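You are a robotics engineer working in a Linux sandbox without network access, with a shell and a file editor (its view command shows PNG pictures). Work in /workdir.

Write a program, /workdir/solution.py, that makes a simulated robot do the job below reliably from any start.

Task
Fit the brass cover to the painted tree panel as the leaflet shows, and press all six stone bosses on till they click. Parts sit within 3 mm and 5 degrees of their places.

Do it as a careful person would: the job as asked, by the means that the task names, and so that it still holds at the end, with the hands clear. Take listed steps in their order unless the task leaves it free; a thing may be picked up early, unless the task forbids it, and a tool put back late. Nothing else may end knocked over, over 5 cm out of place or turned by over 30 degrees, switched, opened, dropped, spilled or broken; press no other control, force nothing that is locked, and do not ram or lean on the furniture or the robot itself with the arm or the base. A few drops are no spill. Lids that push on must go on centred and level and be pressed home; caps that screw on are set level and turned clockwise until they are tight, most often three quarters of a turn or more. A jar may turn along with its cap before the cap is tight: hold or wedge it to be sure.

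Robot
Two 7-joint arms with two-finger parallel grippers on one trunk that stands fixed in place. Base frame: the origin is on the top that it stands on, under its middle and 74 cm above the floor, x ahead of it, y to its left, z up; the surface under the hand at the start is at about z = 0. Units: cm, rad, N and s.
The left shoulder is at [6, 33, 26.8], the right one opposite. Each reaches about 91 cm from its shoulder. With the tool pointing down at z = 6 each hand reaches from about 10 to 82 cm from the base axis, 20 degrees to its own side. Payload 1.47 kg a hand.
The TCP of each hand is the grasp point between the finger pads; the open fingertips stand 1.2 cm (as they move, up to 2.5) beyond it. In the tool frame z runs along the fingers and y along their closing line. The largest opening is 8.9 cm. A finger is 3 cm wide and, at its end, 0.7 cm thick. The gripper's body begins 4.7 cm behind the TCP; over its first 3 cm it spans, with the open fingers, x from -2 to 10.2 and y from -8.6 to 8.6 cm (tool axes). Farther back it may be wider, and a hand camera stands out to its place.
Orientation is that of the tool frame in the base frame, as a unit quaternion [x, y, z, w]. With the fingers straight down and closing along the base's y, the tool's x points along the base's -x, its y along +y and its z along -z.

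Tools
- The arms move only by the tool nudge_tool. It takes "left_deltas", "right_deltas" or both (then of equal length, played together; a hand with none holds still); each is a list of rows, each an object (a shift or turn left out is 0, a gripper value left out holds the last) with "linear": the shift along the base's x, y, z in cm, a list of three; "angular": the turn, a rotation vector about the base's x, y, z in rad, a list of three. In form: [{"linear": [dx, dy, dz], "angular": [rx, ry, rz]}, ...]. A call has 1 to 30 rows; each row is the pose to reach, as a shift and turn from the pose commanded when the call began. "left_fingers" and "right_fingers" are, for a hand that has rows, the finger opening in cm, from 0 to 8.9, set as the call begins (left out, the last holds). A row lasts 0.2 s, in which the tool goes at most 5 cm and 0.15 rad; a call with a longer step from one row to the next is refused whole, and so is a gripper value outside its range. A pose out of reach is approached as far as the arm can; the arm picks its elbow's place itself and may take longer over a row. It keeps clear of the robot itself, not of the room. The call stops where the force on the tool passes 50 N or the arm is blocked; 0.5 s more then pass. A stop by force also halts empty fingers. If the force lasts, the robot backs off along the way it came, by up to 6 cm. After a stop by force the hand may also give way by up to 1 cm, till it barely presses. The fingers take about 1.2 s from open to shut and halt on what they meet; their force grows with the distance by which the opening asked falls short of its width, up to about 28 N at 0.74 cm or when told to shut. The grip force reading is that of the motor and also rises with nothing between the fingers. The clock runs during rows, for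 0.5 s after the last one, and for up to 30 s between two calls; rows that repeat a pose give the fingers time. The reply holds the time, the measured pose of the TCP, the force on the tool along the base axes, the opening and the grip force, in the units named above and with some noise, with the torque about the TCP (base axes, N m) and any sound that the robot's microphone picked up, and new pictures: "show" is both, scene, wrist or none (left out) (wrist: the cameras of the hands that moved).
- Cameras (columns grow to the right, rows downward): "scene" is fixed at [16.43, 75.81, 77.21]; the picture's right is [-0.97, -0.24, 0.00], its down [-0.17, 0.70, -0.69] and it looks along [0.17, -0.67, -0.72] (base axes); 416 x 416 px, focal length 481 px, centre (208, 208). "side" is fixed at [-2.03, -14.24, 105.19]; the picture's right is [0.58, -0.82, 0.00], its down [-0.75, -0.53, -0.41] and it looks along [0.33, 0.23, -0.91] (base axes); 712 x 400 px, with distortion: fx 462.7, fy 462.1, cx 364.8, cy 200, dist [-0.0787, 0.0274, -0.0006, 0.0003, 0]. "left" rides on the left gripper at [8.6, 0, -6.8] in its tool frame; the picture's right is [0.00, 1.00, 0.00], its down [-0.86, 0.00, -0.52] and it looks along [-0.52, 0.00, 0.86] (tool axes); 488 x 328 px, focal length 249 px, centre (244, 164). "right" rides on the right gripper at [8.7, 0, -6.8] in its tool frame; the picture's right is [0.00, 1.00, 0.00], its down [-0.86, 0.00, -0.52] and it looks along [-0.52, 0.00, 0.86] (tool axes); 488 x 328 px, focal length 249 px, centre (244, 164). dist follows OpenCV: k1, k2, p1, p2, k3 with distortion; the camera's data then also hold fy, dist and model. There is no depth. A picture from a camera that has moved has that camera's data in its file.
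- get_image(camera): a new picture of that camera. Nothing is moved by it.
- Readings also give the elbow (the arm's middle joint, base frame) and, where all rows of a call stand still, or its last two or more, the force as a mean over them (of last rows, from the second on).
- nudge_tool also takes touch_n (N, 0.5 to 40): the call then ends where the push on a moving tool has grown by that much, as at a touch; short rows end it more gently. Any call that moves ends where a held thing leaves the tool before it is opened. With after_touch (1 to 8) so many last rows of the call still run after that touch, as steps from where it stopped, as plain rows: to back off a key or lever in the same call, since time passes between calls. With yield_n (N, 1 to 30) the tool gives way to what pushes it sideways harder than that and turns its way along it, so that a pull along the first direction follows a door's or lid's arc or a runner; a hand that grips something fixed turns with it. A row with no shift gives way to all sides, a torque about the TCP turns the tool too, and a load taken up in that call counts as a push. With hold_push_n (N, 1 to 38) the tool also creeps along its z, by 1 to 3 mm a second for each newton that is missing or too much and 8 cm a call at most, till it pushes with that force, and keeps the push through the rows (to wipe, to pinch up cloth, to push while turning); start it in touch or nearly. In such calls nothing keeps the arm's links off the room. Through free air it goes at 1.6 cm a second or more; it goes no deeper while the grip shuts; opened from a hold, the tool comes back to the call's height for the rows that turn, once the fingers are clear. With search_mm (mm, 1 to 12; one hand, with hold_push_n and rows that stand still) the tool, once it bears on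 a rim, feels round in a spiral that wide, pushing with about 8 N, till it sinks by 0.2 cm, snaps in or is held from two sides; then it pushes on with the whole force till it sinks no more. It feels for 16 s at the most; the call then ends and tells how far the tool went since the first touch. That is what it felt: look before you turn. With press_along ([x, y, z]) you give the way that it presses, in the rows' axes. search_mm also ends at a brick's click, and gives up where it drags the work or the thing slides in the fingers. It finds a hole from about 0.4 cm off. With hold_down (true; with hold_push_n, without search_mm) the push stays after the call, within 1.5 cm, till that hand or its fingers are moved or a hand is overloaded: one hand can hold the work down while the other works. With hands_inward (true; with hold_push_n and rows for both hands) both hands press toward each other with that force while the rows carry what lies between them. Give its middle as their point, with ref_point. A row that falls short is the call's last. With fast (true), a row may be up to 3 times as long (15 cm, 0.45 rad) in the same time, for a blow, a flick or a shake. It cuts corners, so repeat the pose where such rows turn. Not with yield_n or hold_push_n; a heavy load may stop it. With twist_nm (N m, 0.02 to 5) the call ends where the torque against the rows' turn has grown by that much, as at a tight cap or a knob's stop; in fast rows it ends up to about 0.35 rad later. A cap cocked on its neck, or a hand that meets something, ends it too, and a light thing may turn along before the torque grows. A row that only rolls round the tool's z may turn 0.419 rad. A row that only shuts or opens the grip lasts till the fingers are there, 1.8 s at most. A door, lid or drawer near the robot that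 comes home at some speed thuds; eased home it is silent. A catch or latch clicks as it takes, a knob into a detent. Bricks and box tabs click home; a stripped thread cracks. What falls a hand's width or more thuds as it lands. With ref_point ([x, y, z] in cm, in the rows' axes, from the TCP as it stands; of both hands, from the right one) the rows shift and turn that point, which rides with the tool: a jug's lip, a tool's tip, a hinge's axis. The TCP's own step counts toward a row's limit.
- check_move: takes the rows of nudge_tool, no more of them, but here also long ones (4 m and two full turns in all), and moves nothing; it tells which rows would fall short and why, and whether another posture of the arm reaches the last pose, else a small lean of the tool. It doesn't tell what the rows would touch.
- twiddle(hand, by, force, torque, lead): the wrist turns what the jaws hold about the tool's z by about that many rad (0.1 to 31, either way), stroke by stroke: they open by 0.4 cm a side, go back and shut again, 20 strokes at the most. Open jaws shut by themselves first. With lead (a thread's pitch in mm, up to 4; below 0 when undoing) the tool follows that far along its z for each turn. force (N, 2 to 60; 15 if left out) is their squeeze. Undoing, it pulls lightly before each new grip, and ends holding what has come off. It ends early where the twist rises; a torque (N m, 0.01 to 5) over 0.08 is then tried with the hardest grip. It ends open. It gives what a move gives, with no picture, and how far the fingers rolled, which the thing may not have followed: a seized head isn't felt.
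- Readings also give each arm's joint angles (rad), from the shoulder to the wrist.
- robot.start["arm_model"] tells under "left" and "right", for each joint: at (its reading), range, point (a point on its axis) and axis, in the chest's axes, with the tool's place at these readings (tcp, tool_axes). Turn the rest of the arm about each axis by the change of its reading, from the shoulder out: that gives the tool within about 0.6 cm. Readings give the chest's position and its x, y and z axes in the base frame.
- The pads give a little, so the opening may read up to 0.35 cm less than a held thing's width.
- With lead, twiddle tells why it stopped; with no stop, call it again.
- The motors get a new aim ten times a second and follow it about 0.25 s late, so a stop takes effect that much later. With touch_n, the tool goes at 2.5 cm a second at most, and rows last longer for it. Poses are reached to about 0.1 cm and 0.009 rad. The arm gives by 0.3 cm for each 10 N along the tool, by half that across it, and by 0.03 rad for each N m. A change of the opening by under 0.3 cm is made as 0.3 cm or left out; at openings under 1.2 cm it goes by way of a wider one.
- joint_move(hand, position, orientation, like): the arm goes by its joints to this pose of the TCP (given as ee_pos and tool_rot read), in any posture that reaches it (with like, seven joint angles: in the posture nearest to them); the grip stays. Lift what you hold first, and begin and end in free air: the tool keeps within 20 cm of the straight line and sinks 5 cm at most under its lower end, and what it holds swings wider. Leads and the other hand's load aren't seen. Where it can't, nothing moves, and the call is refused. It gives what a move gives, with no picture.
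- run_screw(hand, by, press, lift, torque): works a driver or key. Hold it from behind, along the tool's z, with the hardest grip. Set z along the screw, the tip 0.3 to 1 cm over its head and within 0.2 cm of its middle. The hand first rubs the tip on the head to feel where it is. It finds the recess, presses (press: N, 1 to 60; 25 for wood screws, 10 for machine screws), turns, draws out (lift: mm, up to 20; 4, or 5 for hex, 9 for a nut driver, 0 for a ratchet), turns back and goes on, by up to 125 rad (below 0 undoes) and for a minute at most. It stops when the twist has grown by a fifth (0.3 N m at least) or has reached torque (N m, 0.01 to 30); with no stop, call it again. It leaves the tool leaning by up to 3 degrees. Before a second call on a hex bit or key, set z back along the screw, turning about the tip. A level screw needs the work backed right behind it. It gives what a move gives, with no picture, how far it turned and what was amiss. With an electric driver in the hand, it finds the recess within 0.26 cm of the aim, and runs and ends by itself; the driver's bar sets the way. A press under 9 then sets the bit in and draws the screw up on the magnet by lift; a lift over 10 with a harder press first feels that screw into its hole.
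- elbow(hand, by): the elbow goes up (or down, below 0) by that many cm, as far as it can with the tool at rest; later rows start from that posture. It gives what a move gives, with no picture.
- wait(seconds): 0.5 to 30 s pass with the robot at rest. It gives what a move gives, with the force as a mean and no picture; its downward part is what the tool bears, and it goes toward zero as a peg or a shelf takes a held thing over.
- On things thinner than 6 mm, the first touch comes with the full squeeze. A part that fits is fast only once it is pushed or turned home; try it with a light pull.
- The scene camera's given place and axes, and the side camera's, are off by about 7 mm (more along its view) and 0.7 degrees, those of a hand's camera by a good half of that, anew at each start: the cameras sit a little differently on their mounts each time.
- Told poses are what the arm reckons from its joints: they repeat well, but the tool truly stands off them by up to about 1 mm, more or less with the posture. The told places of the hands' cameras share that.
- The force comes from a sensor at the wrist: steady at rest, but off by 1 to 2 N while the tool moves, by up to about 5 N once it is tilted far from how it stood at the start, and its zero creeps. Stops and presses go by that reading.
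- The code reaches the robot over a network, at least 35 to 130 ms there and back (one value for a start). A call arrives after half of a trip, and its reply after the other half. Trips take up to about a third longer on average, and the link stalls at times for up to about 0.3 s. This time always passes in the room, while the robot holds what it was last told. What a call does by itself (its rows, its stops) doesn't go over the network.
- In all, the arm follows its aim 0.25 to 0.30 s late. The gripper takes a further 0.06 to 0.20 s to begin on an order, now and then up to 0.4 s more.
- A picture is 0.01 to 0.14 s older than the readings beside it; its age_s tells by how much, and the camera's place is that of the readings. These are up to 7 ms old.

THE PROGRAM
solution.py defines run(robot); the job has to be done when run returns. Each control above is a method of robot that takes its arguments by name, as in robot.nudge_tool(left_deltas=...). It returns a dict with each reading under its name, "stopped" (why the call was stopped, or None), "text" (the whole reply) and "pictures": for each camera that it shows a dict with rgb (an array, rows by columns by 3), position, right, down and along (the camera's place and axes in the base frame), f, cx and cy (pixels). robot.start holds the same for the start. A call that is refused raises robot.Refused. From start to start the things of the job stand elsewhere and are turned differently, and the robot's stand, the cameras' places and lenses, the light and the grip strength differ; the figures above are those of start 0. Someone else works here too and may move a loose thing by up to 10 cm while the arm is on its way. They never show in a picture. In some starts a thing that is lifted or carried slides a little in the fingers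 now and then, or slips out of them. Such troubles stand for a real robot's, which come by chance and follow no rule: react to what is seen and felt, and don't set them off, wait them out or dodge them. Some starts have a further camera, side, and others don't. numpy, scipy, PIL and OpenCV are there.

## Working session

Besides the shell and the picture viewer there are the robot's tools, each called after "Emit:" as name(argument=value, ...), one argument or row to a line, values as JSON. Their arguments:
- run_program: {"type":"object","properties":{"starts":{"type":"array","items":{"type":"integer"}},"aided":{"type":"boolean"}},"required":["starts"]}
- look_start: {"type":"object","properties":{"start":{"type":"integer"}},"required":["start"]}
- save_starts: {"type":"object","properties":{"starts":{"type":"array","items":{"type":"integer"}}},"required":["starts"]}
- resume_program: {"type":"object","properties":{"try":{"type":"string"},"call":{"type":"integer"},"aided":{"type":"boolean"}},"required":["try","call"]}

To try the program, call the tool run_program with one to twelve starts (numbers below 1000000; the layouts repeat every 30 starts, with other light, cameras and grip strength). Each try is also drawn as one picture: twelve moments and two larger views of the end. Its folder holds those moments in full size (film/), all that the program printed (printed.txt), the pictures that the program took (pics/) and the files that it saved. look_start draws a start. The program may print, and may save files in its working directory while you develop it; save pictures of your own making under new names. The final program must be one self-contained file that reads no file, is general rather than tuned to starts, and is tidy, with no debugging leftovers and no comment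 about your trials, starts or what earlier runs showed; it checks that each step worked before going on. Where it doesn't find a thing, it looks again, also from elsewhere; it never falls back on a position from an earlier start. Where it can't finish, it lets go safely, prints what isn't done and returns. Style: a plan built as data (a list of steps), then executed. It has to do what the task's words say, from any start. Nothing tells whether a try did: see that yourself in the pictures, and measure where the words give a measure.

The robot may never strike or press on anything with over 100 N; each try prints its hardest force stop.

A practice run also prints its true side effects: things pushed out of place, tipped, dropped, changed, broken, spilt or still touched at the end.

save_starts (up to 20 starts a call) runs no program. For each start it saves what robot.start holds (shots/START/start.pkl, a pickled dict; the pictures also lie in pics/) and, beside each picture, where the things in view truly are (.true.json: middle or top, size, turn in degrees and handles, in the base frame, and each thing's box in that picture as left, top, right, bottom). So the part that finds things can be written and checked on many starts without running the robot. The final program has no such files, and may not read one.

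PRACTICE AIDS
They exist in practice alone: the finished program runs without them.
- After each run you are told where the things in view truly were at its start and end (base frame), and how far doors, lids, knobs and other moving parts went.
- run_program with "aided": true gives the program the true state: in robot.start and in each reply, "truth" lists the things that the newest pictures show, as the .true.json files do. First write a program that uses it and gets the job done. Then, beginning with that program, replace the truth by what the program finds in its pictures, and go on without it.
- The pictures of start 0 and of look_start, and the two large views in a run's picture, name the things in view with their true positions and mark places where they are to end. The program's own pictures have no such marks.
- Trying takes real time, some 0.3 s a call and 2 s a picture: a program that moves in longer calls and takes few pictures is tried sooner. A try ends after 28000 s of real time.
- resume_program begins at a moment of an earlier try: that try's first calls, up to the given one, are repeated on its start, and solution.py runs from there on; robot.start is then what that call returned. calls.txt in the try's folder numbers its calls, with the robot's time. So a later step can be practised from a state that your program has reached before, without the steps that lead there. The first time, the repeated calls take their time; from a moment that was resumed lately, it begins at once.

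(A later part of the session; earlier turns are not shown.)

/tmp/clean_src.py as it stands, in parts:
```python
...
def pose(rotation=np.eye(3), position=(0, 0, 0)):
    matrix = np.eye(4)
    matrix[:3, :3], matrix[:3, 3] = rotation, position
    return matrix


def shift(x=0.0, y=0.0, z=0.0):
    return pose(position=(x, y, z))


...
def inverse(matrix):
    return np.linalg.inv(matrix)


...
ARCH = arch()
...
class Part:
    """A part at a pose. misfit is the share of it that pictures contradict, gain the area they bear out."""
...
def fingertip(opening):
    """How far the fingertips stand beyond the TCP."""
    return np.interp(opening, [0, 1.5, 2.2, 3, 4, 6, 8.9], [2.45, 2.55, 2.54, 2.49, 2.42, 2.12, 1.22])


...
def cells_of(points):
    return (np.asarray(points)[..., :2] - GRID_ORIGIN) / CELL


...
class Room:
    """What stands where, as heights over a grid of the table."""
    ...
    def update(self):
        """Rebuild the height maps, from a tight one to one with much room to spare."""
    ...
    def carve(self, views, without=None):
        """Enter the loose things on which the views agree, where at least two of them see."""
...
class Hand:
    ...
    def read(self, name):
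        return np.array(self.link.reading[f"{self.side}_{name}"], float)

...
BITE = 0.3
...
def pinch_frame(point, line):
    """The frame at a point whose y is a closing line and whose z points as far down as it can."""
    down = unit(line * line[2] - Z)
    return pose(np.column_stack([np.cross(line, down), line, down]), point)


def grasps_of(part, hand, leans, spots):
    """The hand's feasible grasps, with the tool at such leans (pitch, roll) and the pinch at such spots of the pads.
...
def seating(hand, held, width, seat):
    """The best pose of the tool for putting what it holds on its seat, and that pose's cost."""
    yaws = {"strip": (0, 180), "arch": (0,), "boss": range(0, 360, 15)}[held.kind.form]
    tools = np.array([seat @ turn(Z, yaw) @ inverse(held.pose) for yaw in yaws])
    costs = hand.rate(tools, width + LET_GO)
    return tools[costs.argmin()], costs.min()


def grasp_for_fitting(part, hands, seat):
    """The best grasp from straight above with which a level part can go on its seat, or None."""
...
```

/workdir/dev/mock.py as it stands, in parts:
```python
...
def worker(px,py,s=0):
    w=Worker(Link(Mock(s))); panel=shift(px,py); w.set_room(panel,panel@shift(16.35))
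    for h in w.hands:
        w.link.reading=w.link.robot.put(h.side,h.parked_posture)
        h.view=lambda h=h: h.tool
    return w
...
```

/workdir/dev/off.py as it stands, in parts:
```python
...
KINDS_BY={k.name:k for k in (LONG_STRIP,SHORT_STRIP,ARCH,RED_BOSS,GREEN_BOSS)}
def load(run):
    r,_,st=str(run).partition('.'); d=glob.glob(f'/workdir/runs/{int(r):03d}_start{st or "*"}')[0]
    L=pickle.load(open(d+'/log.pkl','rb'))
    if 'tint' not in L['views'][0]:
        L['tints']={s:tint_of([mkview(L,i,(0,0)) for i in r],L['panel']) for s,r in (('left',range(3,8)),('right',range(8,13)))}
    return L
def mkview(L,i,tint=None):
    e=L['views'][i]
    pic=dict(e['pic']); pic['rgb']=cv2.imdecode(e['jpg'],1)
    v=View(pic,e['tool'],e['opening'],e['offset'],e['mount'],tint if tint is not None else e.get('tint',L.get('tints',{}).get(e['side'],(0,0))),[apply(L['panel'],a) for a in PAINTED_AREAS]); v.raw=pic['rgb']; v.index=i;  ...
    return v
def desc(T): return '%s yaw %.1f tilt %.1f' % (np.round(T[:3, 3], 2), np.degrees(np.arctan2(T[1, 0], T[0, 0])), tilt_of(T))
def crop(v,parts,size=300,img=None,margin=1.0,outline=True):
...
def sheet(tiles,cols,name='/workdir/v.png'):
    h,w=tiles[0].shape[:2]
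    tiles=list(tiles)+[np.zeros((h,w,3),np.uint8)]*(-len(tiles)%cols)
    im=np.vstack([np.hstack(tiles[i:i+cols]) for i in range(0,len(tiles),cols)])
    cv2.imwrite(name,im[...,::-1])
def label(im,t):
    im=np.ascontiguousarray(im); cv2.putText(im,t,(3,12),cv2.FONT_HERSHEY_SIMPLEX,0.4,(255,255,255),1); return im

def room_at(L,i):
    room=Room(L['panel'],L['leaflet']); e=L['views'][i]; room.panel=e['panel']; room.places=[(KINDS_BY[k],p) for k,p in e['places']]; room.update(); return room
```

```bash
cd /workdir && grep -A 400 "STEP drop for lay the arch" runs/024_start3/printed.txt | grep -v "^   \.\| SUR#" | cut -c1-190 | head -40
```

```text
STEP drop for lay the arch t1400
 REC#139 brass arch v294 [ 24.26 -24.42   1.8 ] yaw -105.3 tilt 0.0 misfit 0.012 gain 0.80 TRUE [-0.03 -0.02  0.  ] brass a yaw 164.0 tilt 0
 FREE ('[ 35.42 -23.95   4.21] yaw -0.0 tilt 170.0', '[ 35.  -20.5   1.8] yaw -90.0 tilt 0.0') 1.9
PICK left brass arch tool [ 23.75 -27.86   4.21] yaw -15.3 tilt 170.0 held [ 0.   -3.45  2.44] yaw 90.0 tilt 170.0 open 3.7 cost 4.5
 FIT#140 brass arch [297] [ 24.23 -24.39   1.8 ] yaw -104.7 tilt 0.0 moved [-0.01 -0.04  0.  ] [0.  0.  0.7] misfit 0.057 gain 0.80
 FIT#141 brass arch [298] [ 24.96 -24.62   8.65] yaw -104.9 tilt 0.6 moved [ 0.06 -0.11 -0.04] [-0.1  0.1 -0. ] misfit 0.006 gain 0.73
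 HOLD brass arch v298 () changed [-0.11  0.06  0.06] tilt 0.6 ERR(tool) [-0.04  0.03 -0.05] brass a yaw 165.0 tilt 1
 FREE ('[ 35.4  -23.89   4.19] yaw -0.0 tilt 170.1', '[ 35.  -20.5   1.8] yaw -90.0 tilt 0.0') 2.0
 REC#142 brass arch v299 [ 35.1  -20.49   1.8 ] yaw -89.6 tilt 0.0 misfit 0.016 gain 0.88 TRUE [-0.01  0.01  0.  ] brass a yaw 180.0 tilt 0
 FREE ('[ 35.   -23.95   4.04] yaw -0.0 tilt 180.0', '[ 35.  -20.5   1.8] yaw -90.0 tilt 0.0') 1.5
PICK right brass arch tool [ 35.12 -23.94   4.04] yaw 0.4 tilt 180.0 held [ 0.   -3.45  2.24] yaw 90.0 tilt 180.0 open 3.7 cost 0.9
 FIT#143 brass arch [302] [ 35.21 -20.51   1.8 ] yaw -88.0 tilt 0.0 moved [0.02 0.11 0.  ] [0.  0.  1.6] misfit 0.024 gain 0.82
 FIT#144 brass arch [303] [ 35.23 -20.52   8.6 ] yaw -92.9 tilt 0.2 moved [ 0.04  0.06 -0.01] [ 0.   0.  -4.7] misfit 0.005 gain 0.48
 HOLD brass arch v303 () changed [0.06 0.04 0.01] tilt 0.2 ERR(tool) [-0.05  0.06 -0.  ] brass a yaw 177.0 tilt 0
 FREE ('[ 37.69 -25.2    4.07] yaw 20.0 tilt 180.0', '[ 36.5 -22.    1.8] yaw -74.7 tilt 0.0') 1.7
 REC#145 brass arch v304 [ 36.53 -22.06   1.8 ] yaw -73.9 tilt 0.0 misfit 0.016 gain 0.94 TRUE [-0.08  0.01  0.  ] brass a yaw -165.0 tilt 0
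 FREE ('[ 37.68 -25.24   4.04] yaw 20.0 tilt 180.0', '[ 36.5 -22.    1.8] yaw -70.0 tilt 0.0') 1.5
PICK right brass arch tool [ 37.49 -25.38   4.04] yaw 16.1 tilt 180.0 held [ 0.   -3.45  2.24] yaw 90.0 tilt 180.0 open 3.7 cost 0.7
 FIT#146 brass arch [307] [ 36.53 -22.07   1.8 ] yaw -72.7 tilt 0.0 moved [ 0.01 -0.    0.  ] [0.  0.  1.2] misfit 0.017 gain 0.80
 FIT#147 brass arch [308] [ 36.54 -22.12   8.53] yaw -73.7 tilt 0.0 moved [ 0.06 -0.03 -0.02] [-0.   0.  -0.9] misfit 0.004 gain 0.65
 HOLD brass arch v308 () changed [-0.03  0.06  0.02] tilt 0.0 ERR(tool) [-0.01  0.03  0.03] brass a yaw -165.0 tilt 0
 FREE ('[ 37.7  -25.17   4.02] yaw 20.0 tilt 180.0', '[ 36.5 -22.    1.8] yaw -70.9 tilt 0.0') 1.8
 REC#148 brass arch v309 [ 36.6  -21.99   1.8 ] yaw -71.5 tilt 0.0 misfit 0.013 gain 0.94 TRUE [-0.02 -0.08  0.  ] brass a yaw -162.0 tilt 0
 FREE ('[ 36.5  -23.95   4.04] yaw -0.0 tilt 180.0', '[ 36.5 -20.5   1.8] yaw -90.0 tilt 0.0') 1.5
PICK right brass arch tool [ 37.7  -25.26   4.04] yaw 18.5 tilt 180.0 held [ 0.   -3.45  2.24] yaw 90.0 tilt 180.0 open 3.7 cost 0.7
 FIT#149 brass arch [312] [ 36.6  -22.02   1.8 ] yaw -70.5 tilt 0.0 moved [ 0.03 -0.01  0.  ] [0. 0. 1.] misfit 0.019 gain 0.80
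 FIT#150 brass arch [313] [ 36.59 -22.1    8.52] yaw -70.9 tilt 0.1 moved [ 0.06 -0.02 -0.01] [-0.   0.  -0.2] misfit 0.004 gain 0.66
 HOLD brass arch v313 () changed [-0.02  0.06  0.01] tilt 0.1 ERR(tool) [-0.04  0.06  0.03] brass a yaw -163.0 tilt 0
 FREE ('[ 37.69 -25.18   4.16] yaw 20.0 tilt 180.0', '[ 36.5 -22.    1.8] yaw -70.2 tilt 0.0') 1.8
 REC#151 brass arch v314 [ 36.56 -22.     1.8 ] yaw -70.9 tilt 0.0 misfit 0.017 gain 0.94 TRUE [ 0.01 -0.07  0.  ] brass a yaw -162.0 tilt 0
 FREE ('[ 36.5  -23.95   4.04] yaw -0.0 tilt 180.0', '[ 36.5 -20.5   1.8] yaw -90.0 tilt 0.0') 1.5
PICK right brass arch tool [ 37.69 -25.26   4.04] yaw 19.1 tilt 180.0 held [-0.   -3.45  2.24] yaw 90.0 tilt 180.0 open 3.7 cost 0.7
 FIT#152 brass arch [317] [ 36.59 -22.07   1.8 ] yaw -69.8 tilt 0.0 moved [0.07 0.   0.  ] [0.  0.  1.1] misfit 0.024 gain 0.81
 FIT#153 brass arch [318] [ 36.57 -22.03   8.6 ] yaw -70.5 tilt 0.4 moved [ 0.04  0.04 -0.02] [-0.   0.  -0.8] misfit 0.004 gain 0.65
 HOLD brass arch v318 () changed [0.04 0.04 0.02] tilt 0.4 ERR(tool) [-0.02  0.04 -0.  ] brass a yaw -162.0 tilt 0
 FREE ('[ 37.69 -25.2    4.09] yaw 20.0 tilt 180.0', '[ 36.5 -22.    1.8] yaw -70.8 tilt 0.0') 1.7
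 REC#154 brass arch v319 [ 36.51 -22.03   1.8 ] yaw -71.3 tilt 0.0 misfit 0.015 gain 0.94 TRUE [-0.03 -0.04  0.  ] brass a yaw -162.0 tilt 0
 FREE ('[ 37.68 -25.24   4.05] yaw 20.0 tilt 180.0', '[ 36.5 -22.    1.8] yaw -70.0 tilt 0.0') 1.5
PICK right brass arch tool [ 37.62 -25.3    4.04] yaw 18.7 tilt 180.0 held [ 0.   -3.45  2.24] yaw 90.0 tilt 180.0 open 3.7 cost 0.7
 FIT#155 brass arch [322] [ 36.51 -22.06   1.8 ] yaw -70.2 tilt 0.0 moved [ 0.03 -0.01  0.  ] [0.  0.  1.1] misfit 0.019 gain 0.80
```

```bash
cd /workdir && for s in 1 8; do echo == $s; grep -A 900 "DROPPED brass arch" runs/024_start$s/printed.txt | grep -v "joint [lr]  -> \| SUR#" | cut -c1-190 | head -42; done; echo == 6;  grep -A 900 "DROPPED short" runs/024_start6/printed.txt | grep -v "joint [lr]  -> \| SUR#" | cut -c1-190 | tail -n +25 | head -50
```

```text
== 1
DROPPED brass arch from [ 6.2 -7.2] to ([4.5, -7.5, 4.6], -95.0, 45)
STEP lay the arch t2057
   .1296 t2059 nudge r {'right_fingers': 8.9} -> [36.94, -11.99, 16.89] F[0.5, -1.9, -0.4] w8.84 
   .1317 t2088 nudge l {'left_fingers': 8.9} -> [34.33, 56.75, 42.01] F[0.4, 0.5, 0.1] w8.87 
 REC#212 brass arch v460 [ 33.98 -12.06   3.41] yaw -23.2 tilt 45.0 misfit 0.043 gain 0.48 TRUE [0.05 0.17 0.2 ] brass a yaw -95.0 tilt 45
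   .1388 t2186 nudge l {'left_fingers': 0.0} -> [34.31, 56.77, 42.07] F[0.4, 0.5, 0.1] w0.00 
   .1392 t2194 nudge l  -> [35.52, -15.2, 10.24] F[0.3, 0.6, 0.3] w0.00 
   .1393 t2197 nudge l {'touch_n': 4} -> [35.46, -15.08, 7.53] F[0.1, 0.1, 1.0] w0.00 
   .1394 t2198 nudge l  -> [35.45, -15.07, 13.55] F[0.4, 0.3, 0.1] w0.00 
SETBACK the brass arch was hemmed in and had to be drawn out
lay the arch: the brass arch was hemmed in and had to be drawn out
   .1395 t2201 nudge l {'left_fingers': 8.9} -> [35.47, -15.07, 13.52] F[0.5, 0.3, 0.3] w8.87 
SETBACK no brass arch lies where it can be grasped
lay the arch: no brass arch lies where it can be grasped
SETBACK no brass arch lies where it can be grasped
lay the arch: no brass arch lies where it can be grasped
Not done: lay the arch; drop for set the left green stone boss; set the left green stone boss; press the left green stone boss; drop for set the right green stone boss; set the right green s
real 2905 s, cpu 483 s
                                                                                                                                                                                              
== 8
DROPPED brass arch from [ 8.9 -5.5] to ([5.8, -7.3, 4.7], -98.0, 48)
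STEP lay the arch t1628
   .1099 t1630 nudge r {'right_fingers': 8.9} -> [44.74, -5.35, 16.95] F[1.3, 0.7, -1.7] w8.87 
SETBACK no brass arch lies where it can be grasped
lay the arch: no brass arch lies where it can be grasped
 REC#193 brass arch v461 [40.55 -6.75  3.37] yaw -30.1 tilt 48.3 misfit 0.054 gain 0.44 TRUE [-0.01  0.17  0.27] brass a yaw -98.0 tilt 48
   .1303 t1917 nudge l {'left_fingers': 0.0} -> [34.4, 56.8, 41.99] F[-0.6, 0.8, 0.9] w0.00 
   .1307 t1925 nudge l  -> [41.74, -9.94, 10.27] F[-0.8, 0.7, 1.1] w0.00 
   .1308 t1928 nudge l {'touch_n': 4} -> [41.77, -9.88, 7.66] F[-0.6, 0.0, 0.8] w0.00 
   .1309 t1930 nudge l  -> [41.77, -9.91, 13.57] F[-0.5, 0.6, 0.7] w0.00 
SETBACK the brass arch was hemmed in and had to be drawn out
lay the arch: the brass arch was hemmed in and had to be drawn out
   .1310 t1932 nudge l {'left_fingers': 8.9} -> [41.76, -9.91, 13.54] F[-0.7, 0.4, 0.8] w8.87 
 REC#197 brass arch v482 [39.94 -7.69  3.4 ] yaw -11.5 tilt 44.9 misfit 0.030 gain 0.49 TRUE [0.01 0.15 0.22] brass a yaw -83.0 tilt 44
 FREE ('[ 33.19 -12.67   4.17] yaw -60.0 tilt 171.1', '[ 36.5 -11.5   1.8] yaw -105.0 tilt 0.0') 1.7
PICK left brass arch tool [ 40.27 -11.48   5.26] yaw 45.7 tilt 143.7 held [ 1.   -3.45  2.25] yaw 45.3 tilt 171.1 open 2.9 cost 20.0
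   .1356 t1995 nudge l {'left_fingers': 2.85} -> [34.36, 56.83, 41.95] F[-0.9, 0.3, 0.7] w2.88 
 FIT#198 brass arch [485] [39.93 -7.68  3.4 ] yaw -10.9 tilt 44.9 moved [-0.01  0.01 -0.  ] [0.4 0.2 0.4] misfit 0.038 gain 0.58
   .1360 t2002 nudge l  -> [40.25, -11.52, 7.69] F[-0.4, 0.4, -0.5] w2.88 
   .1361 t2004 nudge l {'touch_n': 6} -> [40.31, -11.54, 6.18] F[-0.6, -0.2, 0.0] w2.88 stopped in row 7 (left hand): the force on the tool changed by as much
SETBACK the fingers met something on the way to the brass arch
lay the arch: the fingers met something on the way to the brass arch
   .1362 t2005 nudge l {'left_fingers': 3.68} -> [40.32, -11.54, 6.18] F[-0.5, 0.0, -0.1] w3.69 
   .1363 t2007 nudge l  -> [40.26, -11.5, 11.54] F[-0.3, 0.4, -0.3] w3.69 
Not done: lay the arch; drop for set the left green stone boss; set the left green stone boss; press the left green stone boss; drop for set the right green stone boss; set the right green s
real 2260 s, cpu 318 s
                                                                                                                                                                                              
== 6
PICK right short brass strip tool [ 36.91 -21.96   4.03] yaw -0.1 tilt 180.0 held [-1.8   0.    2.23] yaw 0.0 tilt 180.0 open 3.4 cost 2.8
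   .429 t724 nudge r {'right_fingers': 3.4} -> [40.64, -29.6, 19.13] F[-0.3, 0.1, 0.5] w3.39 
 FIT#75 short brass strip [135] [ 35.05 -22.01   1.8 ] yaw -0.2 tilt 0.0 moved [-0.06 -0.05  0.  ] [ 0.   0.  -0.1] misfit 0.013 gain 0.95
   .432 t728 nudge r  -> [36.83, -22.02, 6.49] F[-0.1, -0.1, 0.2] w3.39 
   .433 t730 nudge r {'touch_n': 6} -> [36.89, -21.99, 4.05] F[-0.3, 0.1, 0.3] w3.39 
   .434 t732 nudge r {'right_fingers': 0.0} -> [36.91, -21.99, 4.06] F[-0.5, 0.0, 0.6] w2.40 
   .435 t733 nudge r  -> [36.82, -21.93, 6.59] F[-0.3, 0.1, -0.3] w2.40 
   .436 t734 nudge r  -> [36.9, -22.02, 10.81] F[-0.2, 0.1, -0.1] w2.40 
 FIT#76 short brass strip [136] [ 35.06 -22.03   8.55] yaw -0.2 tilt 0.4 moved [ 0.02  0.03 -0.  ] [-0.  -0.2 -0.1] misfit 0.003 gain 0.90
 HOLD short brass strip v136 () changed [ 0.02 -0.03  0.  ] tilt 0.4 ERR(tool) [ 0.04 -0.03 -0.05] short b yaw 180.0 tilt 1
 HOVER short brass strip v137 ERR(tool) [ 0.03 -0.03  0.01] short b yaw -90.0 tilt 1
 PANEL v137 [35.89 -9.99  0.  ] yaw -0.2 tilt 0.0
   .440 t738 nudge r  -> [44.75, -8.18, 9.56] F[-0.3, 0.3, -0.4] w2.40 
   .441 t739 nudge r  -> [44.85, -8.18, 8.94] F[-0.4, -0.1, -0.1] w2.40 
   .442 t745 nudge r {'touch_n': 7} -> [44.87, -8.08, 6.47] F[-0.1, 0.1, 0.9] w2.40 stopped in row 25 (right hand): the force on the tool changed by as mu
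 DEPTH True [0.05 0.05 0.01]
   .443 t746 nudge r {'right_fingers': 3.2} -> [44.87, -8.06, 6.47] F[-0.4, 0.1, 0.0] w3.20 
   .444 t748 nudge r  -> [44.86, -8.01, 9.02] F[-0.3, 0.2, 0.2] w3.20 
   .445 t749 nudge r  -> [44.87, -8.05, 13.0] F[-0.4, 0.1, 0.1] w3.20 
 PANEL v138 [35.91 -9.96  0.  ] yaw -0.1 tilt 0.0
 JUDGE#77 short brass strip [138] misfit 0.061 gain 0.92
STEP drop for lay the bottom short strip t749
   .447 t751 nudge r {'right_fingers': 8.9} -> [44.88, -8.06, 12.95] F[-0.5, 0.1, -0.1] w8.90 
   .457 t766 nudge l {'left_fingers': 0.0} -> [34.33, 56.73, 42.03] F[0.1, 0.4, 0.4] w0.00 
   .461 t776 nudge l  -> [47.13, -10.74, 7.57] F[0.1, 0.6, 0.0] w0.00 
   .462 t778 nudge l {'touch_n': 4} -> [47.28, -10.69, 5.81] F[0.6, 0.5, 0.6] w0.00 stopped in row 10 (left hand): the force on the tool changed by as muc
   .463 t782 nudge l {'hold_push_n': 10, 'press_along': [0, 0, -1]} -> [49.2, -14.04, 4.04] F[-1.1, 2.4, 2.9] w0.00 
   .464 t784 nudge l  -> [49.2, -14.14, 9.91] F[-0.1, 0.4, 0.0] w0.00 
SETBACK the short brass strip was hemmed in and had to be drawn out
drop for lay the bottom short strip: the short brass strip was hemmed in and had to be drawn out
   .465 t785 nudge l {'left_fingers': 0.8} -> [49.21, -14.15, 9.91] F[-0.2, 0.3, 0.0] w0.80 
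   .466 t786 nudge l  -> [49.24, -14.08, 11.52] F[-0.1, 0.3, 0.2] w0.80 
   .467 t788 nudge l {'left_fingers': 8.9} -> [49.24, -14.1, 11.5] F[-0.2, 0.3, 0.3] w8.83 
   .514 t874 nudge r {'right_fingers': 0.0} -> [48.1, -1.87, 19.44] F[0.0, 0.1, -0.1] w0.00 
   .517 t882 nudge r  -> [47.04, -11.35, 7.81] F[-0.1, -0.1, 0.0] w0.00 
   .518 t885 nudge r {'touch_n': 4} -> [47.12, -11.33, 5.86] F[1.0, 0.5, 1.2] w0.00 stopped in row 11 (right hand): the force on the tool changed by as mu
   .519 t889 nudge r {'hold_push_n': 10, 'press_along': [0, 0, -1]} -> [49.73, -13.86, 4.03] F[-4.3, 3.3, 9.3] w0.00 
   .520 t891 nudge r  -> [49.83, -14.16, 9.65] F[0.1, -0.1, 0.1] w0.00 
SETBACK the short brass strip was hemmed in and had to be drawn out
drop for lay the bottom short strip: the short brass strip was hemmed in and had to be drawn out
   .521 t892 nudge r {'right_fingers': 0.8} -> [49.82, -14.17, 9.65] F[0.2, 0.0, 0.0] w0.80 
   .522 t893 nudge r  -> [49.89, -14.26, 11.49] F[0.2, 0.1, -0.2] w0.80 
   .523 t895 nudge r {'right_fingers': 8.9} -> [49.88, -14.26, 11.54] F[0.1, 0.3, -0.1] w8.83 
   .574 t982 nudge l {'left_fingers': 0.0} -> [34.26, 56.74, 41.98] F[0.5, 0.4, 0.3] w0.00 
   .578 t989 nudge l  -> [47.54, -12.48, 7.64] F[0.3, 0.6, 0.3] w0.00 
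   .579 t992 nudge l {'touch_n': 4} -> [47.59, -12.44, 5.75] F[0.4, 0.4, 0.2] w0.00 stopped in row 10 (left hand): the force on the tool changed by as muc
   .580 t996 nudge l {'hold_push_n': 10, 'press_along': [0, 0, -1]} -> [50.31, -15.41, 4.06] F[-3.7, 3.6, 8.5] w0.00 
   .581 t998 nudge l  -> [50.31, -15.26, 9.45] F[0.1, 0.5, 0.0] w0.00 
SETBACK the short brass strip was hemmed in and had to be drawn out
drop for lay the bottom short strip: the short brass strip was hemmed in and had to be drawn out
```

```bash
cd /workdir && grep -A 2000 "STEP drop for lay the arch" runs/024_start3/printed.txt | grep "SUR#\|SETBACK\|REC#" | cut -c1-130 | head -30; grep -B60 "STEP drop for lay the arch" runs/024_start3/printed.txt | grep "SUR#\|REC#\|PANEL" | cut -c1-150
```

```text
 REC#139 brass arch v294 [ 24.26 -24.42   1.8 ] yaw -105.3 tilt 0.0 misfit 0.012 gain 0.80 TRUE [-0.03 -0.02  0.  ] brass a yaw 16
 REC#142 brass arch v299 [ 35.1  -20.49   1.8 ] yaw -89.6 tilt 0.0 misfit 0.016 gain 0.88 TRUE [-0.01  0.01  0.  ] brass a yaw 180
 REC#145 brass arch v304 [ 36.53 -22.06   1.8 ] yaw -73.9 tilt 0.0 misfit 0.016 gain 0.94 TRUE [-0.08  0.01  0.  ] brass a yaw -16
 REC#148 brass arch v309 [ 36.6  -21.99   1.8 ] yaw -71.5 tilt 0.0 misfit 0.013 gain 0.94 TRUE [-0.02 -0.08  0.  ] brass a yaw -16
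 REC#151 brass arch v314 [ 36.56 -22.     1.8 ] yaw -70.9 tilt 0.0 misfit 0.017 gain 0.94 TRUE [ 0.01 -0.07  0.  ] brass a yaw -16
 REC#154 brass arch v319 [ 36.51 -22.03   1.8 ] yaw -71.3 tilt 0.0 misfit 0.015 gain 0.94 TRUE [-0.03 -0.04  0.  ] brass a yaw -16
SETBACK the brass arch does not come to lie flat
 SUR#157 brass arch v324 [ 36.53 -22.06   1.8 ] yaw -71.4 tilt 0.0 misfit 0.027 gain 0.54
 SUR#158 green stone boss v324 [30.19  5.45  1.85] yaw 0.0 tilt 0.0 misfit 0.117 gain 0.99
 SUR#159 green stone boss v324 [49.53 27.23  1.85] yaw 0.0 tilt 0.0 misfit 0.089 gain 0.76
 REC#160 brass arch v342 [ 36.57 -22.05   1.8 ] yaw -71.2 tilt 0.0 misfit 0.014 gain 0.94 TRUE [ 0.01 -0.02  0.  ] brass a yaw -16
 REC#163 brass arch v347 [ 36.56 -22.05   1.8 ] yaw -69.5 tilt 0.0 misfit 0.016 gain 0.94 TRUE [-0.03 -0.03  0.  ] brass a yaw -16
 REC#166 brass arch v352 [ 36.56 -22.09   1.8 ] yaw -71.1 tilt 0.0 misfit 0.013 gain 0.95 TRUE [-0.08 -0.08  0.  ] brass a yaw -16
 REC#169 brass arch v357 [ 36.54 -22.03   1.8 ] yaw -71.0 tilt 0.0 misfit 0.018 gain 0.94 TRUE [-0.07 -0.04  0.  ] brass a yaw -16
 REC#172 brass arch v362 [ 36.57 -22.03   1.8 ] yaw -71.3 tilt 0.0 misfit 0.015 gain 0.94 TRUE [-0.09 -0.03  0.  ] brass a yaw -16
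 REC#175 brass arch v367 [ 36.54 -22.03   1.8 ] yaw -70.3 tilt 0.0 misfit 0.015 gain 0.95 TRUE [-0.08 -0.05  0.  ] brass a yaw -16
SETBACK the brass arch does not come to lie flat
 SUR#178 brass arch v372 [ 36.46 -22.02   1.8 ] yaw -70.8 tilt 0.0 misfit 0.027 gain 0.53
 SUR#179 green stone boss v372 [30.2   5.48  1.85] yaw 0.0 tilt 0.0 misfit 0.122 gain 0.86
 SUR#180 green stone boss v372 [49.54 27.19  1.85] yaw 0.0 tilt 0.0 misfit 0.097 gain 0.56
 REC#181 brass arch v390 [ 36.46 -22.03   1.8 ] yaw -70.4 tilt 0.0 misfit 0.014 gain 0.94 TRUE [-0.   -0.05  0.  ] brass a yaw -16
 REC#184 brass arch v395 [ 36.55 -22.03   1.8 ] yaw -71.3 tilt 0.0 misfit 0.013 gain 0.95 TRUE [-0.07 -0.04  0.  ] brass a yaw -16
 REC#187 brass arch v400 [ 36.54 -22.06   1.8 ] yaw -70.4 tilt 0.0 misfit 0.015 gain 0.94 TRUE [-0.09 -0.02  0.  ] brass a yaw -16
 REC#190 brass arch v405 [ 36.44 -21.98   1.8 ] yaw -70.8 tilt 0.0 misfit 0.014 gain 0.94 TRUE [ 0.03 -0.1   0.  ] brass a yaw -16
 REC#193 brass arch v410 [ 36.62 -22.07   1.8 ] yaw -70.9 tilt 0.0 misfit 0.016 gain 0.94 TRUE [-0.05 -0.    0.  ] brass a yaw -16
 REC#196 brass arch v415 [ 36.55 -22.06   1.8 ] yaw -71.0 tilt 0.0 misfit 0.016 gain 0.94 TRUE [-0.08 -0.01  0.  ] brass a yaw -16
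SETBACK the brass arch does not come to lie flat
 SUR#131 brass arch v269 [ 24.25 -24.39   1.8 ] yaw -105.2 tilt 0.0 misfit 0.042 gain 0.57
 SUR#132 red stone boss v269 [ 31.74 -11.51   4.6 ] yaw -88.1 tilt 6.7 misfit 0.211 gain 0.73
 SUR#133 green stone boss v269 [30.23  5.46  1.85] yaw 0.0 tilt 0.0 misfit 0.137 gain 1.11
 SUR#134 green stone boss v269 [49.53 27.23  1.85] yaw 0.0 tilt 0.0 misfit 0.085 gain 0.75
 REC#135 red stone boss v287 [ 31.72 -11.5    4.25] yaw -88.1 tilt 0.0 misfit 0.147 gain 1.47 TRUE [-0.02 -0.1   0.06] red sto yaw 43.0 tilt 0
 PANEL v292 [35.81 -9.99  0.  ] yaw -0.2 tilt 0.0
 PANEL v293 [ 35.86 -10.04   0.  ] yaw -0.3 tilt 0.0
```

```bash
cd /workdir && cat > /tmp/t2.py <<'E'
exec(open('/workdir/dev/off.py').read())
L=load('24.3'); room=room_at(L,324)
def pic(room,name):
    c=cells_of(room.panel[:3,3]).astype(int); sl=(slice(c[1]-50,c[1]+50),slice(c[0]-55,c[0]+55))
    im=np.dstack([room.loose[sl]*40,room.support[sl]*30,room.outlines[sl]*255]).clip(0,255).astype(np.uint8)
    return label(cv2.resize(im,None,fx=4,fy=4,interpolation=cv2.INTER_NEAREST),name)
tiles=[]
for name,idx in (('survey269',range(269,287)),('insp287',range(287,290)),('insp294',range(294,297)),('survey324',range(324,342)),('insp342',range(342,345))):
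    vs=[mkview(L,i) for i in idx]; room.carve(vs); tiles.append(pic(room,name))
v=mkview(L,293); tiles.append(cv2.resize(v.raw,(440,400)))
sheet(tiles,3)
E
python3 /tmp/t2.py
```

```text
(no output)
```

View /workdir/v.png

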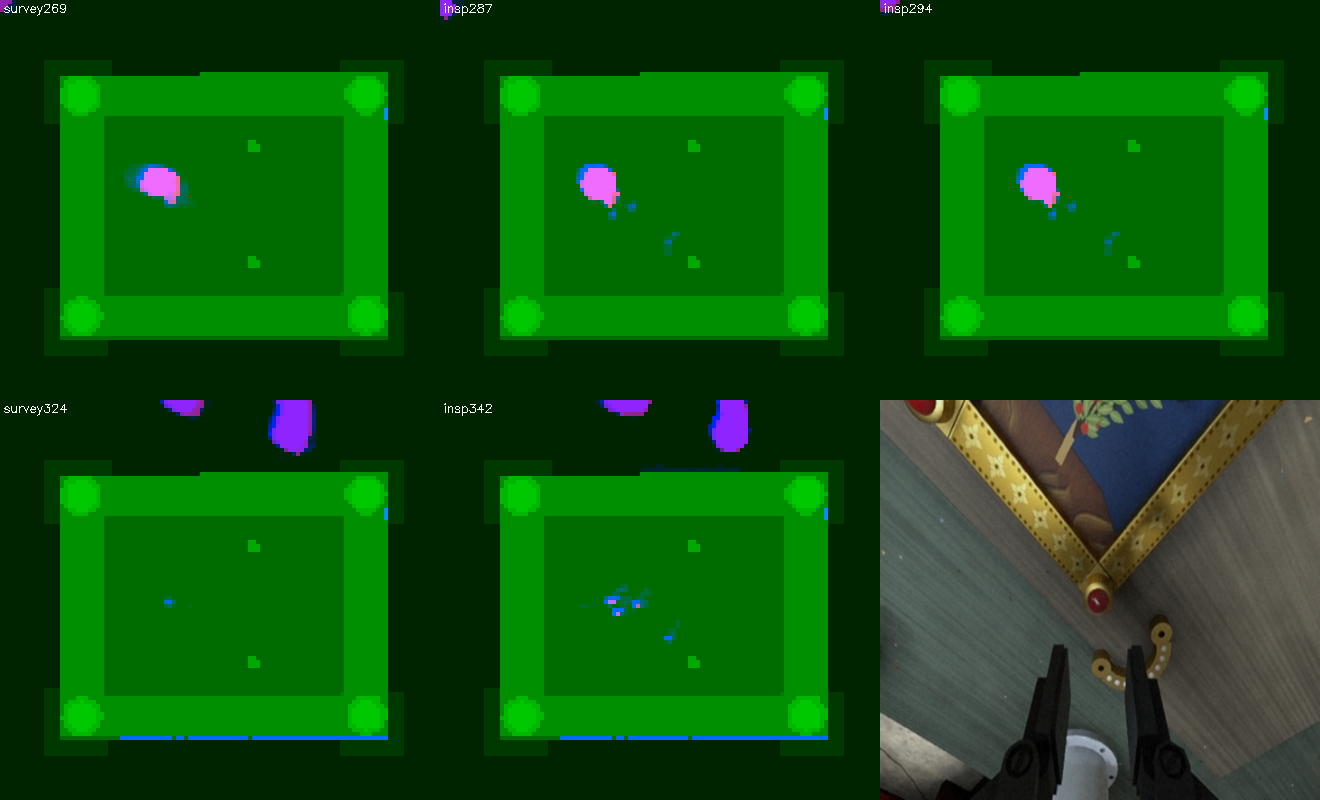

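```bash
cd /workdir && cat > /tmp/t3.py <<'E'
exec(open('/workdir/dev/off.py').read()); exec(open('/workdir/dev/mock.py').read())
L=load('24.3')
def pic(room,name):
    c=cells_of(room.panel[:3,3]).astype(int); sl=(slice(c[1]-50,c[1]+50),slice(c[0]-55,c[0]+55))
    im=np.dstack([room.loose[sl]*40,room.support[sl]*30,room.outlines[sl]*255]).clip(0,255).astype(np.uint8)
    return label(cv2.resize(im,None,fx=3,fy=3,interpolation=cv2.INTER_NEAREST),name)
w=worker(35.9,-10); room=Room(L['panel'],L['leaflet']); w.room=w.left.room=w.right.room=room
held=Part(ARCH,inverse(pinch_frame(3.45*X,Y*0+X)@shift(z=BITE-fingertip(1.85))))
tiles=[]; last=None
for f in L['fits']:
    if f['how']!='rec' or f['views']==last or f['views'][0]>345: continue
    last=f['views']; e=L['views'][last[0]]
    room.panel=e['panel']; room.places=[(KINDS_BY[k],p) for k,p in e['places']]; room.update()
    vs=[mkview(L,i) for i in last]; room.carve(vs)
    if len(last)<6: room.carve(vs,without=Part(KINDS_BY[f['kind']],f['pose']))
    c=[seating(h,held,1.85,room.panel@shift(1.8,0,4.2))[1] for h in w.hands]
    print(last[0],len(last),f['kind'],np.round(c,1))
    if last[0]>100: tiles.append(pic(room,f"{last[0]} {c[0]:.1f}"))
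sheet(tiles[-16:],4)
E
python3 /tmp/t3.py
```

```text
13 17 long brass strip [0.4 0.1]
30 2 long brass strip [0.4 0.1]
35 18 long brass strip [inf inf]
53 4 long brass strip [0.4 0.1]
61 2 long brass strip [0.4 0.1]
66 18 short brass strip [0.4 0.1]
84 4 long brass strip [0.4 0.1]
90 2 long brass strip [0.4 0.1]
96 2 short brass strip [0.4 0.1]
101 17 short brass strip [0.4 0.1]
118 4 short brass strip [0.4 0.1]
126 2 short brass strip [2.9 2.6]
130 2 short brass strip [2.9 2.6]
135 18 short brass strip [2.9 2.6]
153 4 short brass strip [2.9 2.6]
159 2 short brass strip [2.9 2.6]
165 3 red stone boss [2.9 2.6]
171 18 brass arch [2.9 2.6]
189 3 red stone boss [2.9 2.6]
196 3 red stone boss [2.9 2.6]
201 3 red stone boss [2.9 2.6]
207 18 brass arch [5.4 5.1]
225 3 red stone boss [2.9 2.6]
232 3 red stone boss [2.9 2.6]
238 18 brass arch [2.9 2.6]
256 3 red stone boss [2.9 2.6]
263 3 red stone boss [2.9 2.6]
269 18 brass arch [2.9 2.6]
287 3 red stone boss [2.9 2.6]
294 3 brass arch [5.4 5.1]
299 3 brass arch [5.4 5.1]
304 3 brass arch [5.4 5.1]
309 3 brass arch [5.4 5.1]
314 3 brass arch [5.4 5.1]
319 3 brass arch [5.4 5.1]
324 18 brass arch [5.4 5.1]
342 3 brass arch [5.4 5.1]
```

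View /workdir/v.png

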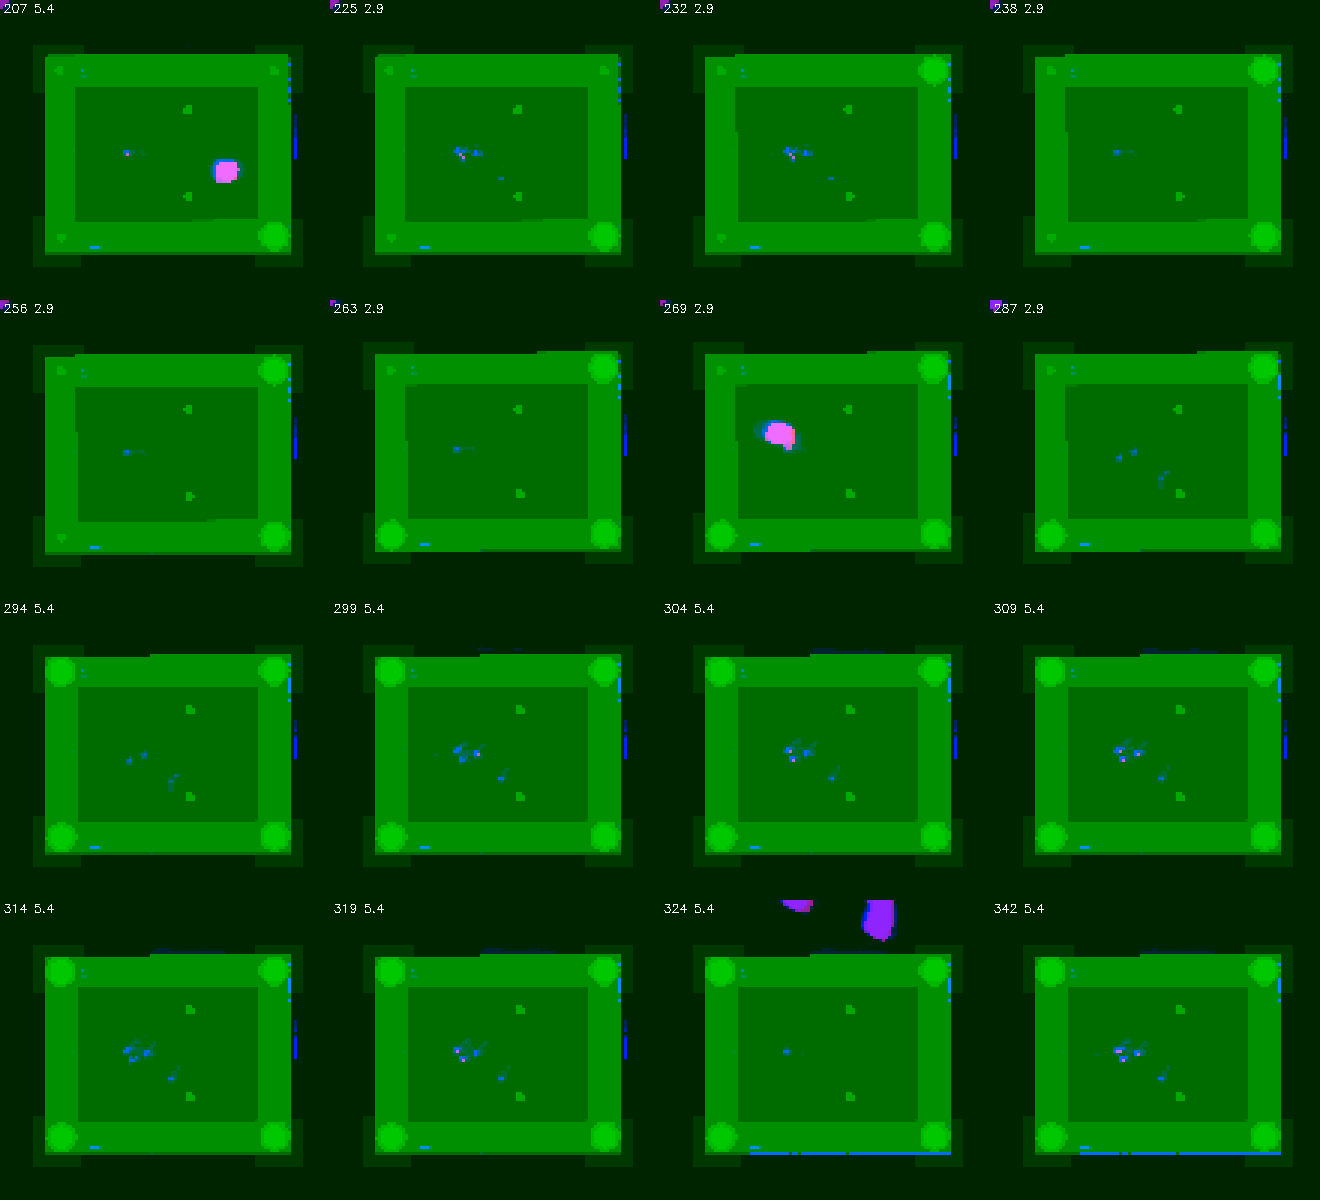

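```bash
cd /workdir && cat > /tmp/t4.py <<'E'
exec(open('/workdir/dev/off.py').read()); exec(open('/workdir/dev/mock.py').read())
L=load('24.3')
w=worker(35.9,-10,3); room=room_at(L,304); w.room=w.left.room=w.right.room=room
f=L['fits'][145]; part=Part(ARCH,f['pose']); vs=[mkview(L,i) for i in f['views']]
room.carve(vs,without=part)
seat=room.panel@shift(1.8,0,4.2)
print(desc(room.panel))
for h in w.hands:
    for g in sorted(grasps_of(part,h,[(0,0)],[(0,BITE)]),key=lambda g:g.cost)[:18]:
        print(h.side,desc(g.held.pose),g.width,'%.1f'%g.cost,'seat %.1f'%seating(h,g.held,g.width,seat)[1])
g=grasp_for_fitting(part,w.hands,seat); print(g and (g.cost,g.width))
E
python3 /tmp/t4.py
```

```text
[ 35.86 -10.04   0.  ] yaw -0.3 tilt 0.0
left [ 0.   -3.45  2.24] yaw 90.0 tilt 180.0 1.85 2.7 seat 5.4
left [-0.    3.45  2.24] yaw -90.0 tilt 180.0 1.85 2.8 seat 5.1
left [ 0.   -3.45  2.24] yaw 75.0 tilt 180.0 1.85 4.2 seat 5.3
left [0.   3.45 2.24] yaw -75.0 tilt 180.0 1.85 4.3 seat 5.1
left [ 0.   -3.45  2.24] yaw 105.0 tilt 180.0 1.85 4.3 seat 6.2
left [0.   3.45 2.24] yaw -105.0 tilt 180.0 1.85 4.3 seat 5.1
left [ 0.   -3.45  2.24] yaw 60.0 tilt 180.0 1.85 5.6 seat 5.3
left [-0.    3.45  2.24] yaw -60.0 tilt 180.0 1.85 5.7 seat 5.0
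left [ 0.   -3.45  2.24] yaw 120.0 tilt 180.0 1.85 5.8 seat inf
left [0.   3.45 2.24] yaw -120.0 tilt 180.0 1.85 5.9 seat 5.2
left [ 0.   -3.45  2.24] yaw 45.0 tilt 180.0 1.85 7.1 seat 1.3
left [0.   3.45 2.24] yaw -45.0 tilt 180.0 1.85 7.2 seat 0.3
left [-0.   -3.45  2.24] yaw 135.0 tilt 180.0 1.85 7.3 seat inf
left [0.   3.45 2.24] yaw -135.0 tilt 180.0 1.85 7.7 seat 1.2
left [ 0.5  -3.6   2.24] yaw 0.0 tilt 180.0 2.2 14.5 seat inf
left [0.5  3.6  2.24] yaw 0.0 tilt 180.0 2.2 23.5 seat inf
left [-0.5  -3.6   2.24] yaw -180.0 tilt 180.0 2.2 25.3 seat inf
right [ 0.   -3.45  2.24] yaw 90.0 tilt 180.0 1.85 0.7 seat 5.1
right [ 0.   -3.45  2.24] yaw 105.0 tilt 180.0 1.85 2.1 seat 5.2
right [ 0.   -3.45  2.24] yaw 75.0 tilt 180.0 1.85 2.3 seat 5.1
right [ 0.   -3.45  2.24] yaw 120.0 tilt 180.0 1.85 3.6 seat 5.2
right [0.   3.45 2.24] yaw -75.0 tilt 180.0 1.85 3.8 seat 5.3
right [ 0.   -3.45  2.24] yaw 60.0 tilt 180.0 1.85 4.0 seat 5.1
right [0.   3.45 2.24] yaw -105.0 tilt 180.0 1.85 4.3 seat 5.4
right [-0.    3.45  2.24] yaw -60.0 tilt 180.0 1.85 4.4 seat 5.3
right [0.   3.45 2.24] yaw -120.0 tilt 180.0 1.85 5.0 seat 6.0
right [-0.   -3.45  2.24] yaw 135.0 tilt 180.0 1.85 5.0 seat 0.6
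right [0.   3.45 2.24] yaw -45.0 tilt 180.0 1.85 5.3 seat 0.5
right [ 0.   -3.45  2.24] yaw 45.0 tilt 180.0 1.85 5.6 seat 1.0
right [0.   3.45 2.24] yaw -135.0 tilt 180.0 1.85 5.8 seat 2.8
right [-0.5   3.6   2.24] yaw -180.0 tilt 180.0 2.2 13.3 seat inf
right [ 0.5  -3.6   2.24] yaw 0.0 tilt 180.0 2.2 13.3 seat inf
right [-0.5  -3.6   2.24] yaw -180.0 tilt 180.0 2.2 21.5 seat inf
right [0.5  3.6  2.24] yaw 0.0 tilt 180.0 2.2 21.5 seat inf
(np.float64(5.041993738044519), 1.85)
```

```bash
cd /workdir && grep -n "REC#" runs/024_start6/printed.txt | tail -8 | cut -c1-170; cat > /tmp/t5.py <<'E'
exec(open('/workdir/dev/off.py').read())
tiles=[]
for key,k in (('24.1',212),('24.8',193),('24.6',None)):
    L=load(key)
    if k is None: k=[i for i,f in enumerate(L['fits']) if f['how']=='rec' and len(f['views'])==4][-3]
    f=L['fits'][k]; p=Part(KINDS_BY[f['kind']],f['pose']); print(key,k,desc(inverse(L['panel'])@p.pose),p.pose[:3,:3])
    for i in f['views'][:3]:
        v=mkview(L,i); tiles.append(crop(v,[p],400,margin=2.5))
sheet(tiles,3)
E
python3 /tmp/t5.py
```

```text
169: REC#32 long brass strip v63 [37.01 10.28  1.8 ] yaw -159.8 tilt 0.0 misfit 0.006 gain 1.23 TRUE [-0.01  0.02  0.  ] long br yaw -160.0 tilt 0
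198: REC#36 long brass strip v69 [24.98 30.2   1.8 ] yaw 83.5 tilt 6.8 misfit 0.007 gain 1.15 TRUE [0.02 0.   0.  ] long br yaw 83.0 tilt 7
225: REC#39 long brass strip v73 [33.6  17.09  1.8 ] yaw -120.1 tilt 0.0 misfit 0.007 gain 1.16 TRUE [0.1  0.01 0.  ] long br yaw -120.0 tilt 0
278: REC#52 long brass strip v96 [34.56  3.06  1.8 ] yaw 177.2 tilt 180.0 misfit 0.022 gain 1.21 TRUE [0.04 0.04 0.  ] long br yaw 177.0 tilt 180
318: REC#55 long brass strip v100 [41.09  8.01  1.8 ] yaw -140.0 tilt 0.0 misfit 0.006 gain 1.17 TRUE [ 0.01 -0.01  0.  ] long br yaw -140.0 tilt 0
349: REC#59 short brass strip v106 [ 44.15 -30.02   1.8 ] yaw 93.9 tilt 0.0 misfit 0.012 gain 1.16 TRUE [-0.05  0.02  0.  ] short b yaw 94.0 tilt 0
402: REC#71 short brass strip v129 [ 22.75 -36.67   1.8 ] yaw 13.5 tilt 0.0 misfit 0.014 gain 1.17 TRUE [-0.05  0.07  0.  ] short b yaw -166.0 tilt 0
425: REC#74 short brass strip v133 [ 35.11 -21.96   1.8 ] yaw -0.1 tilt 0.0 misfit 0.006 gain 1.19 TRUE [-0.01 -0.04  0.  ] short b yaw 180.0 tilt 0
24.1 212 [ 3.08 -7.03  3.41] yaw -23.2 tilt 45.0 [[ 0.73  0.1  -0.68]
 [-0.31  0.93 -0.19]
 [ 0.61  0.35  0.71]]
24.8 193 [ 4.66 -6.73  3.37] yaw -30.1 tilt 48.3 [[ 0.66  0.17 -0.74]
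 [-0.38  0.92 -0.13]
 [ 0.65  0.37  0.66]]
24.6 78 [11.77 -0.67  2.22] yaw 89.6 tilt 157.1 [[ 0.01  0.92 -0.39]
 [ 1.   -0.01  0.  ]
 [-0.   -0.39 -0.92]]
```

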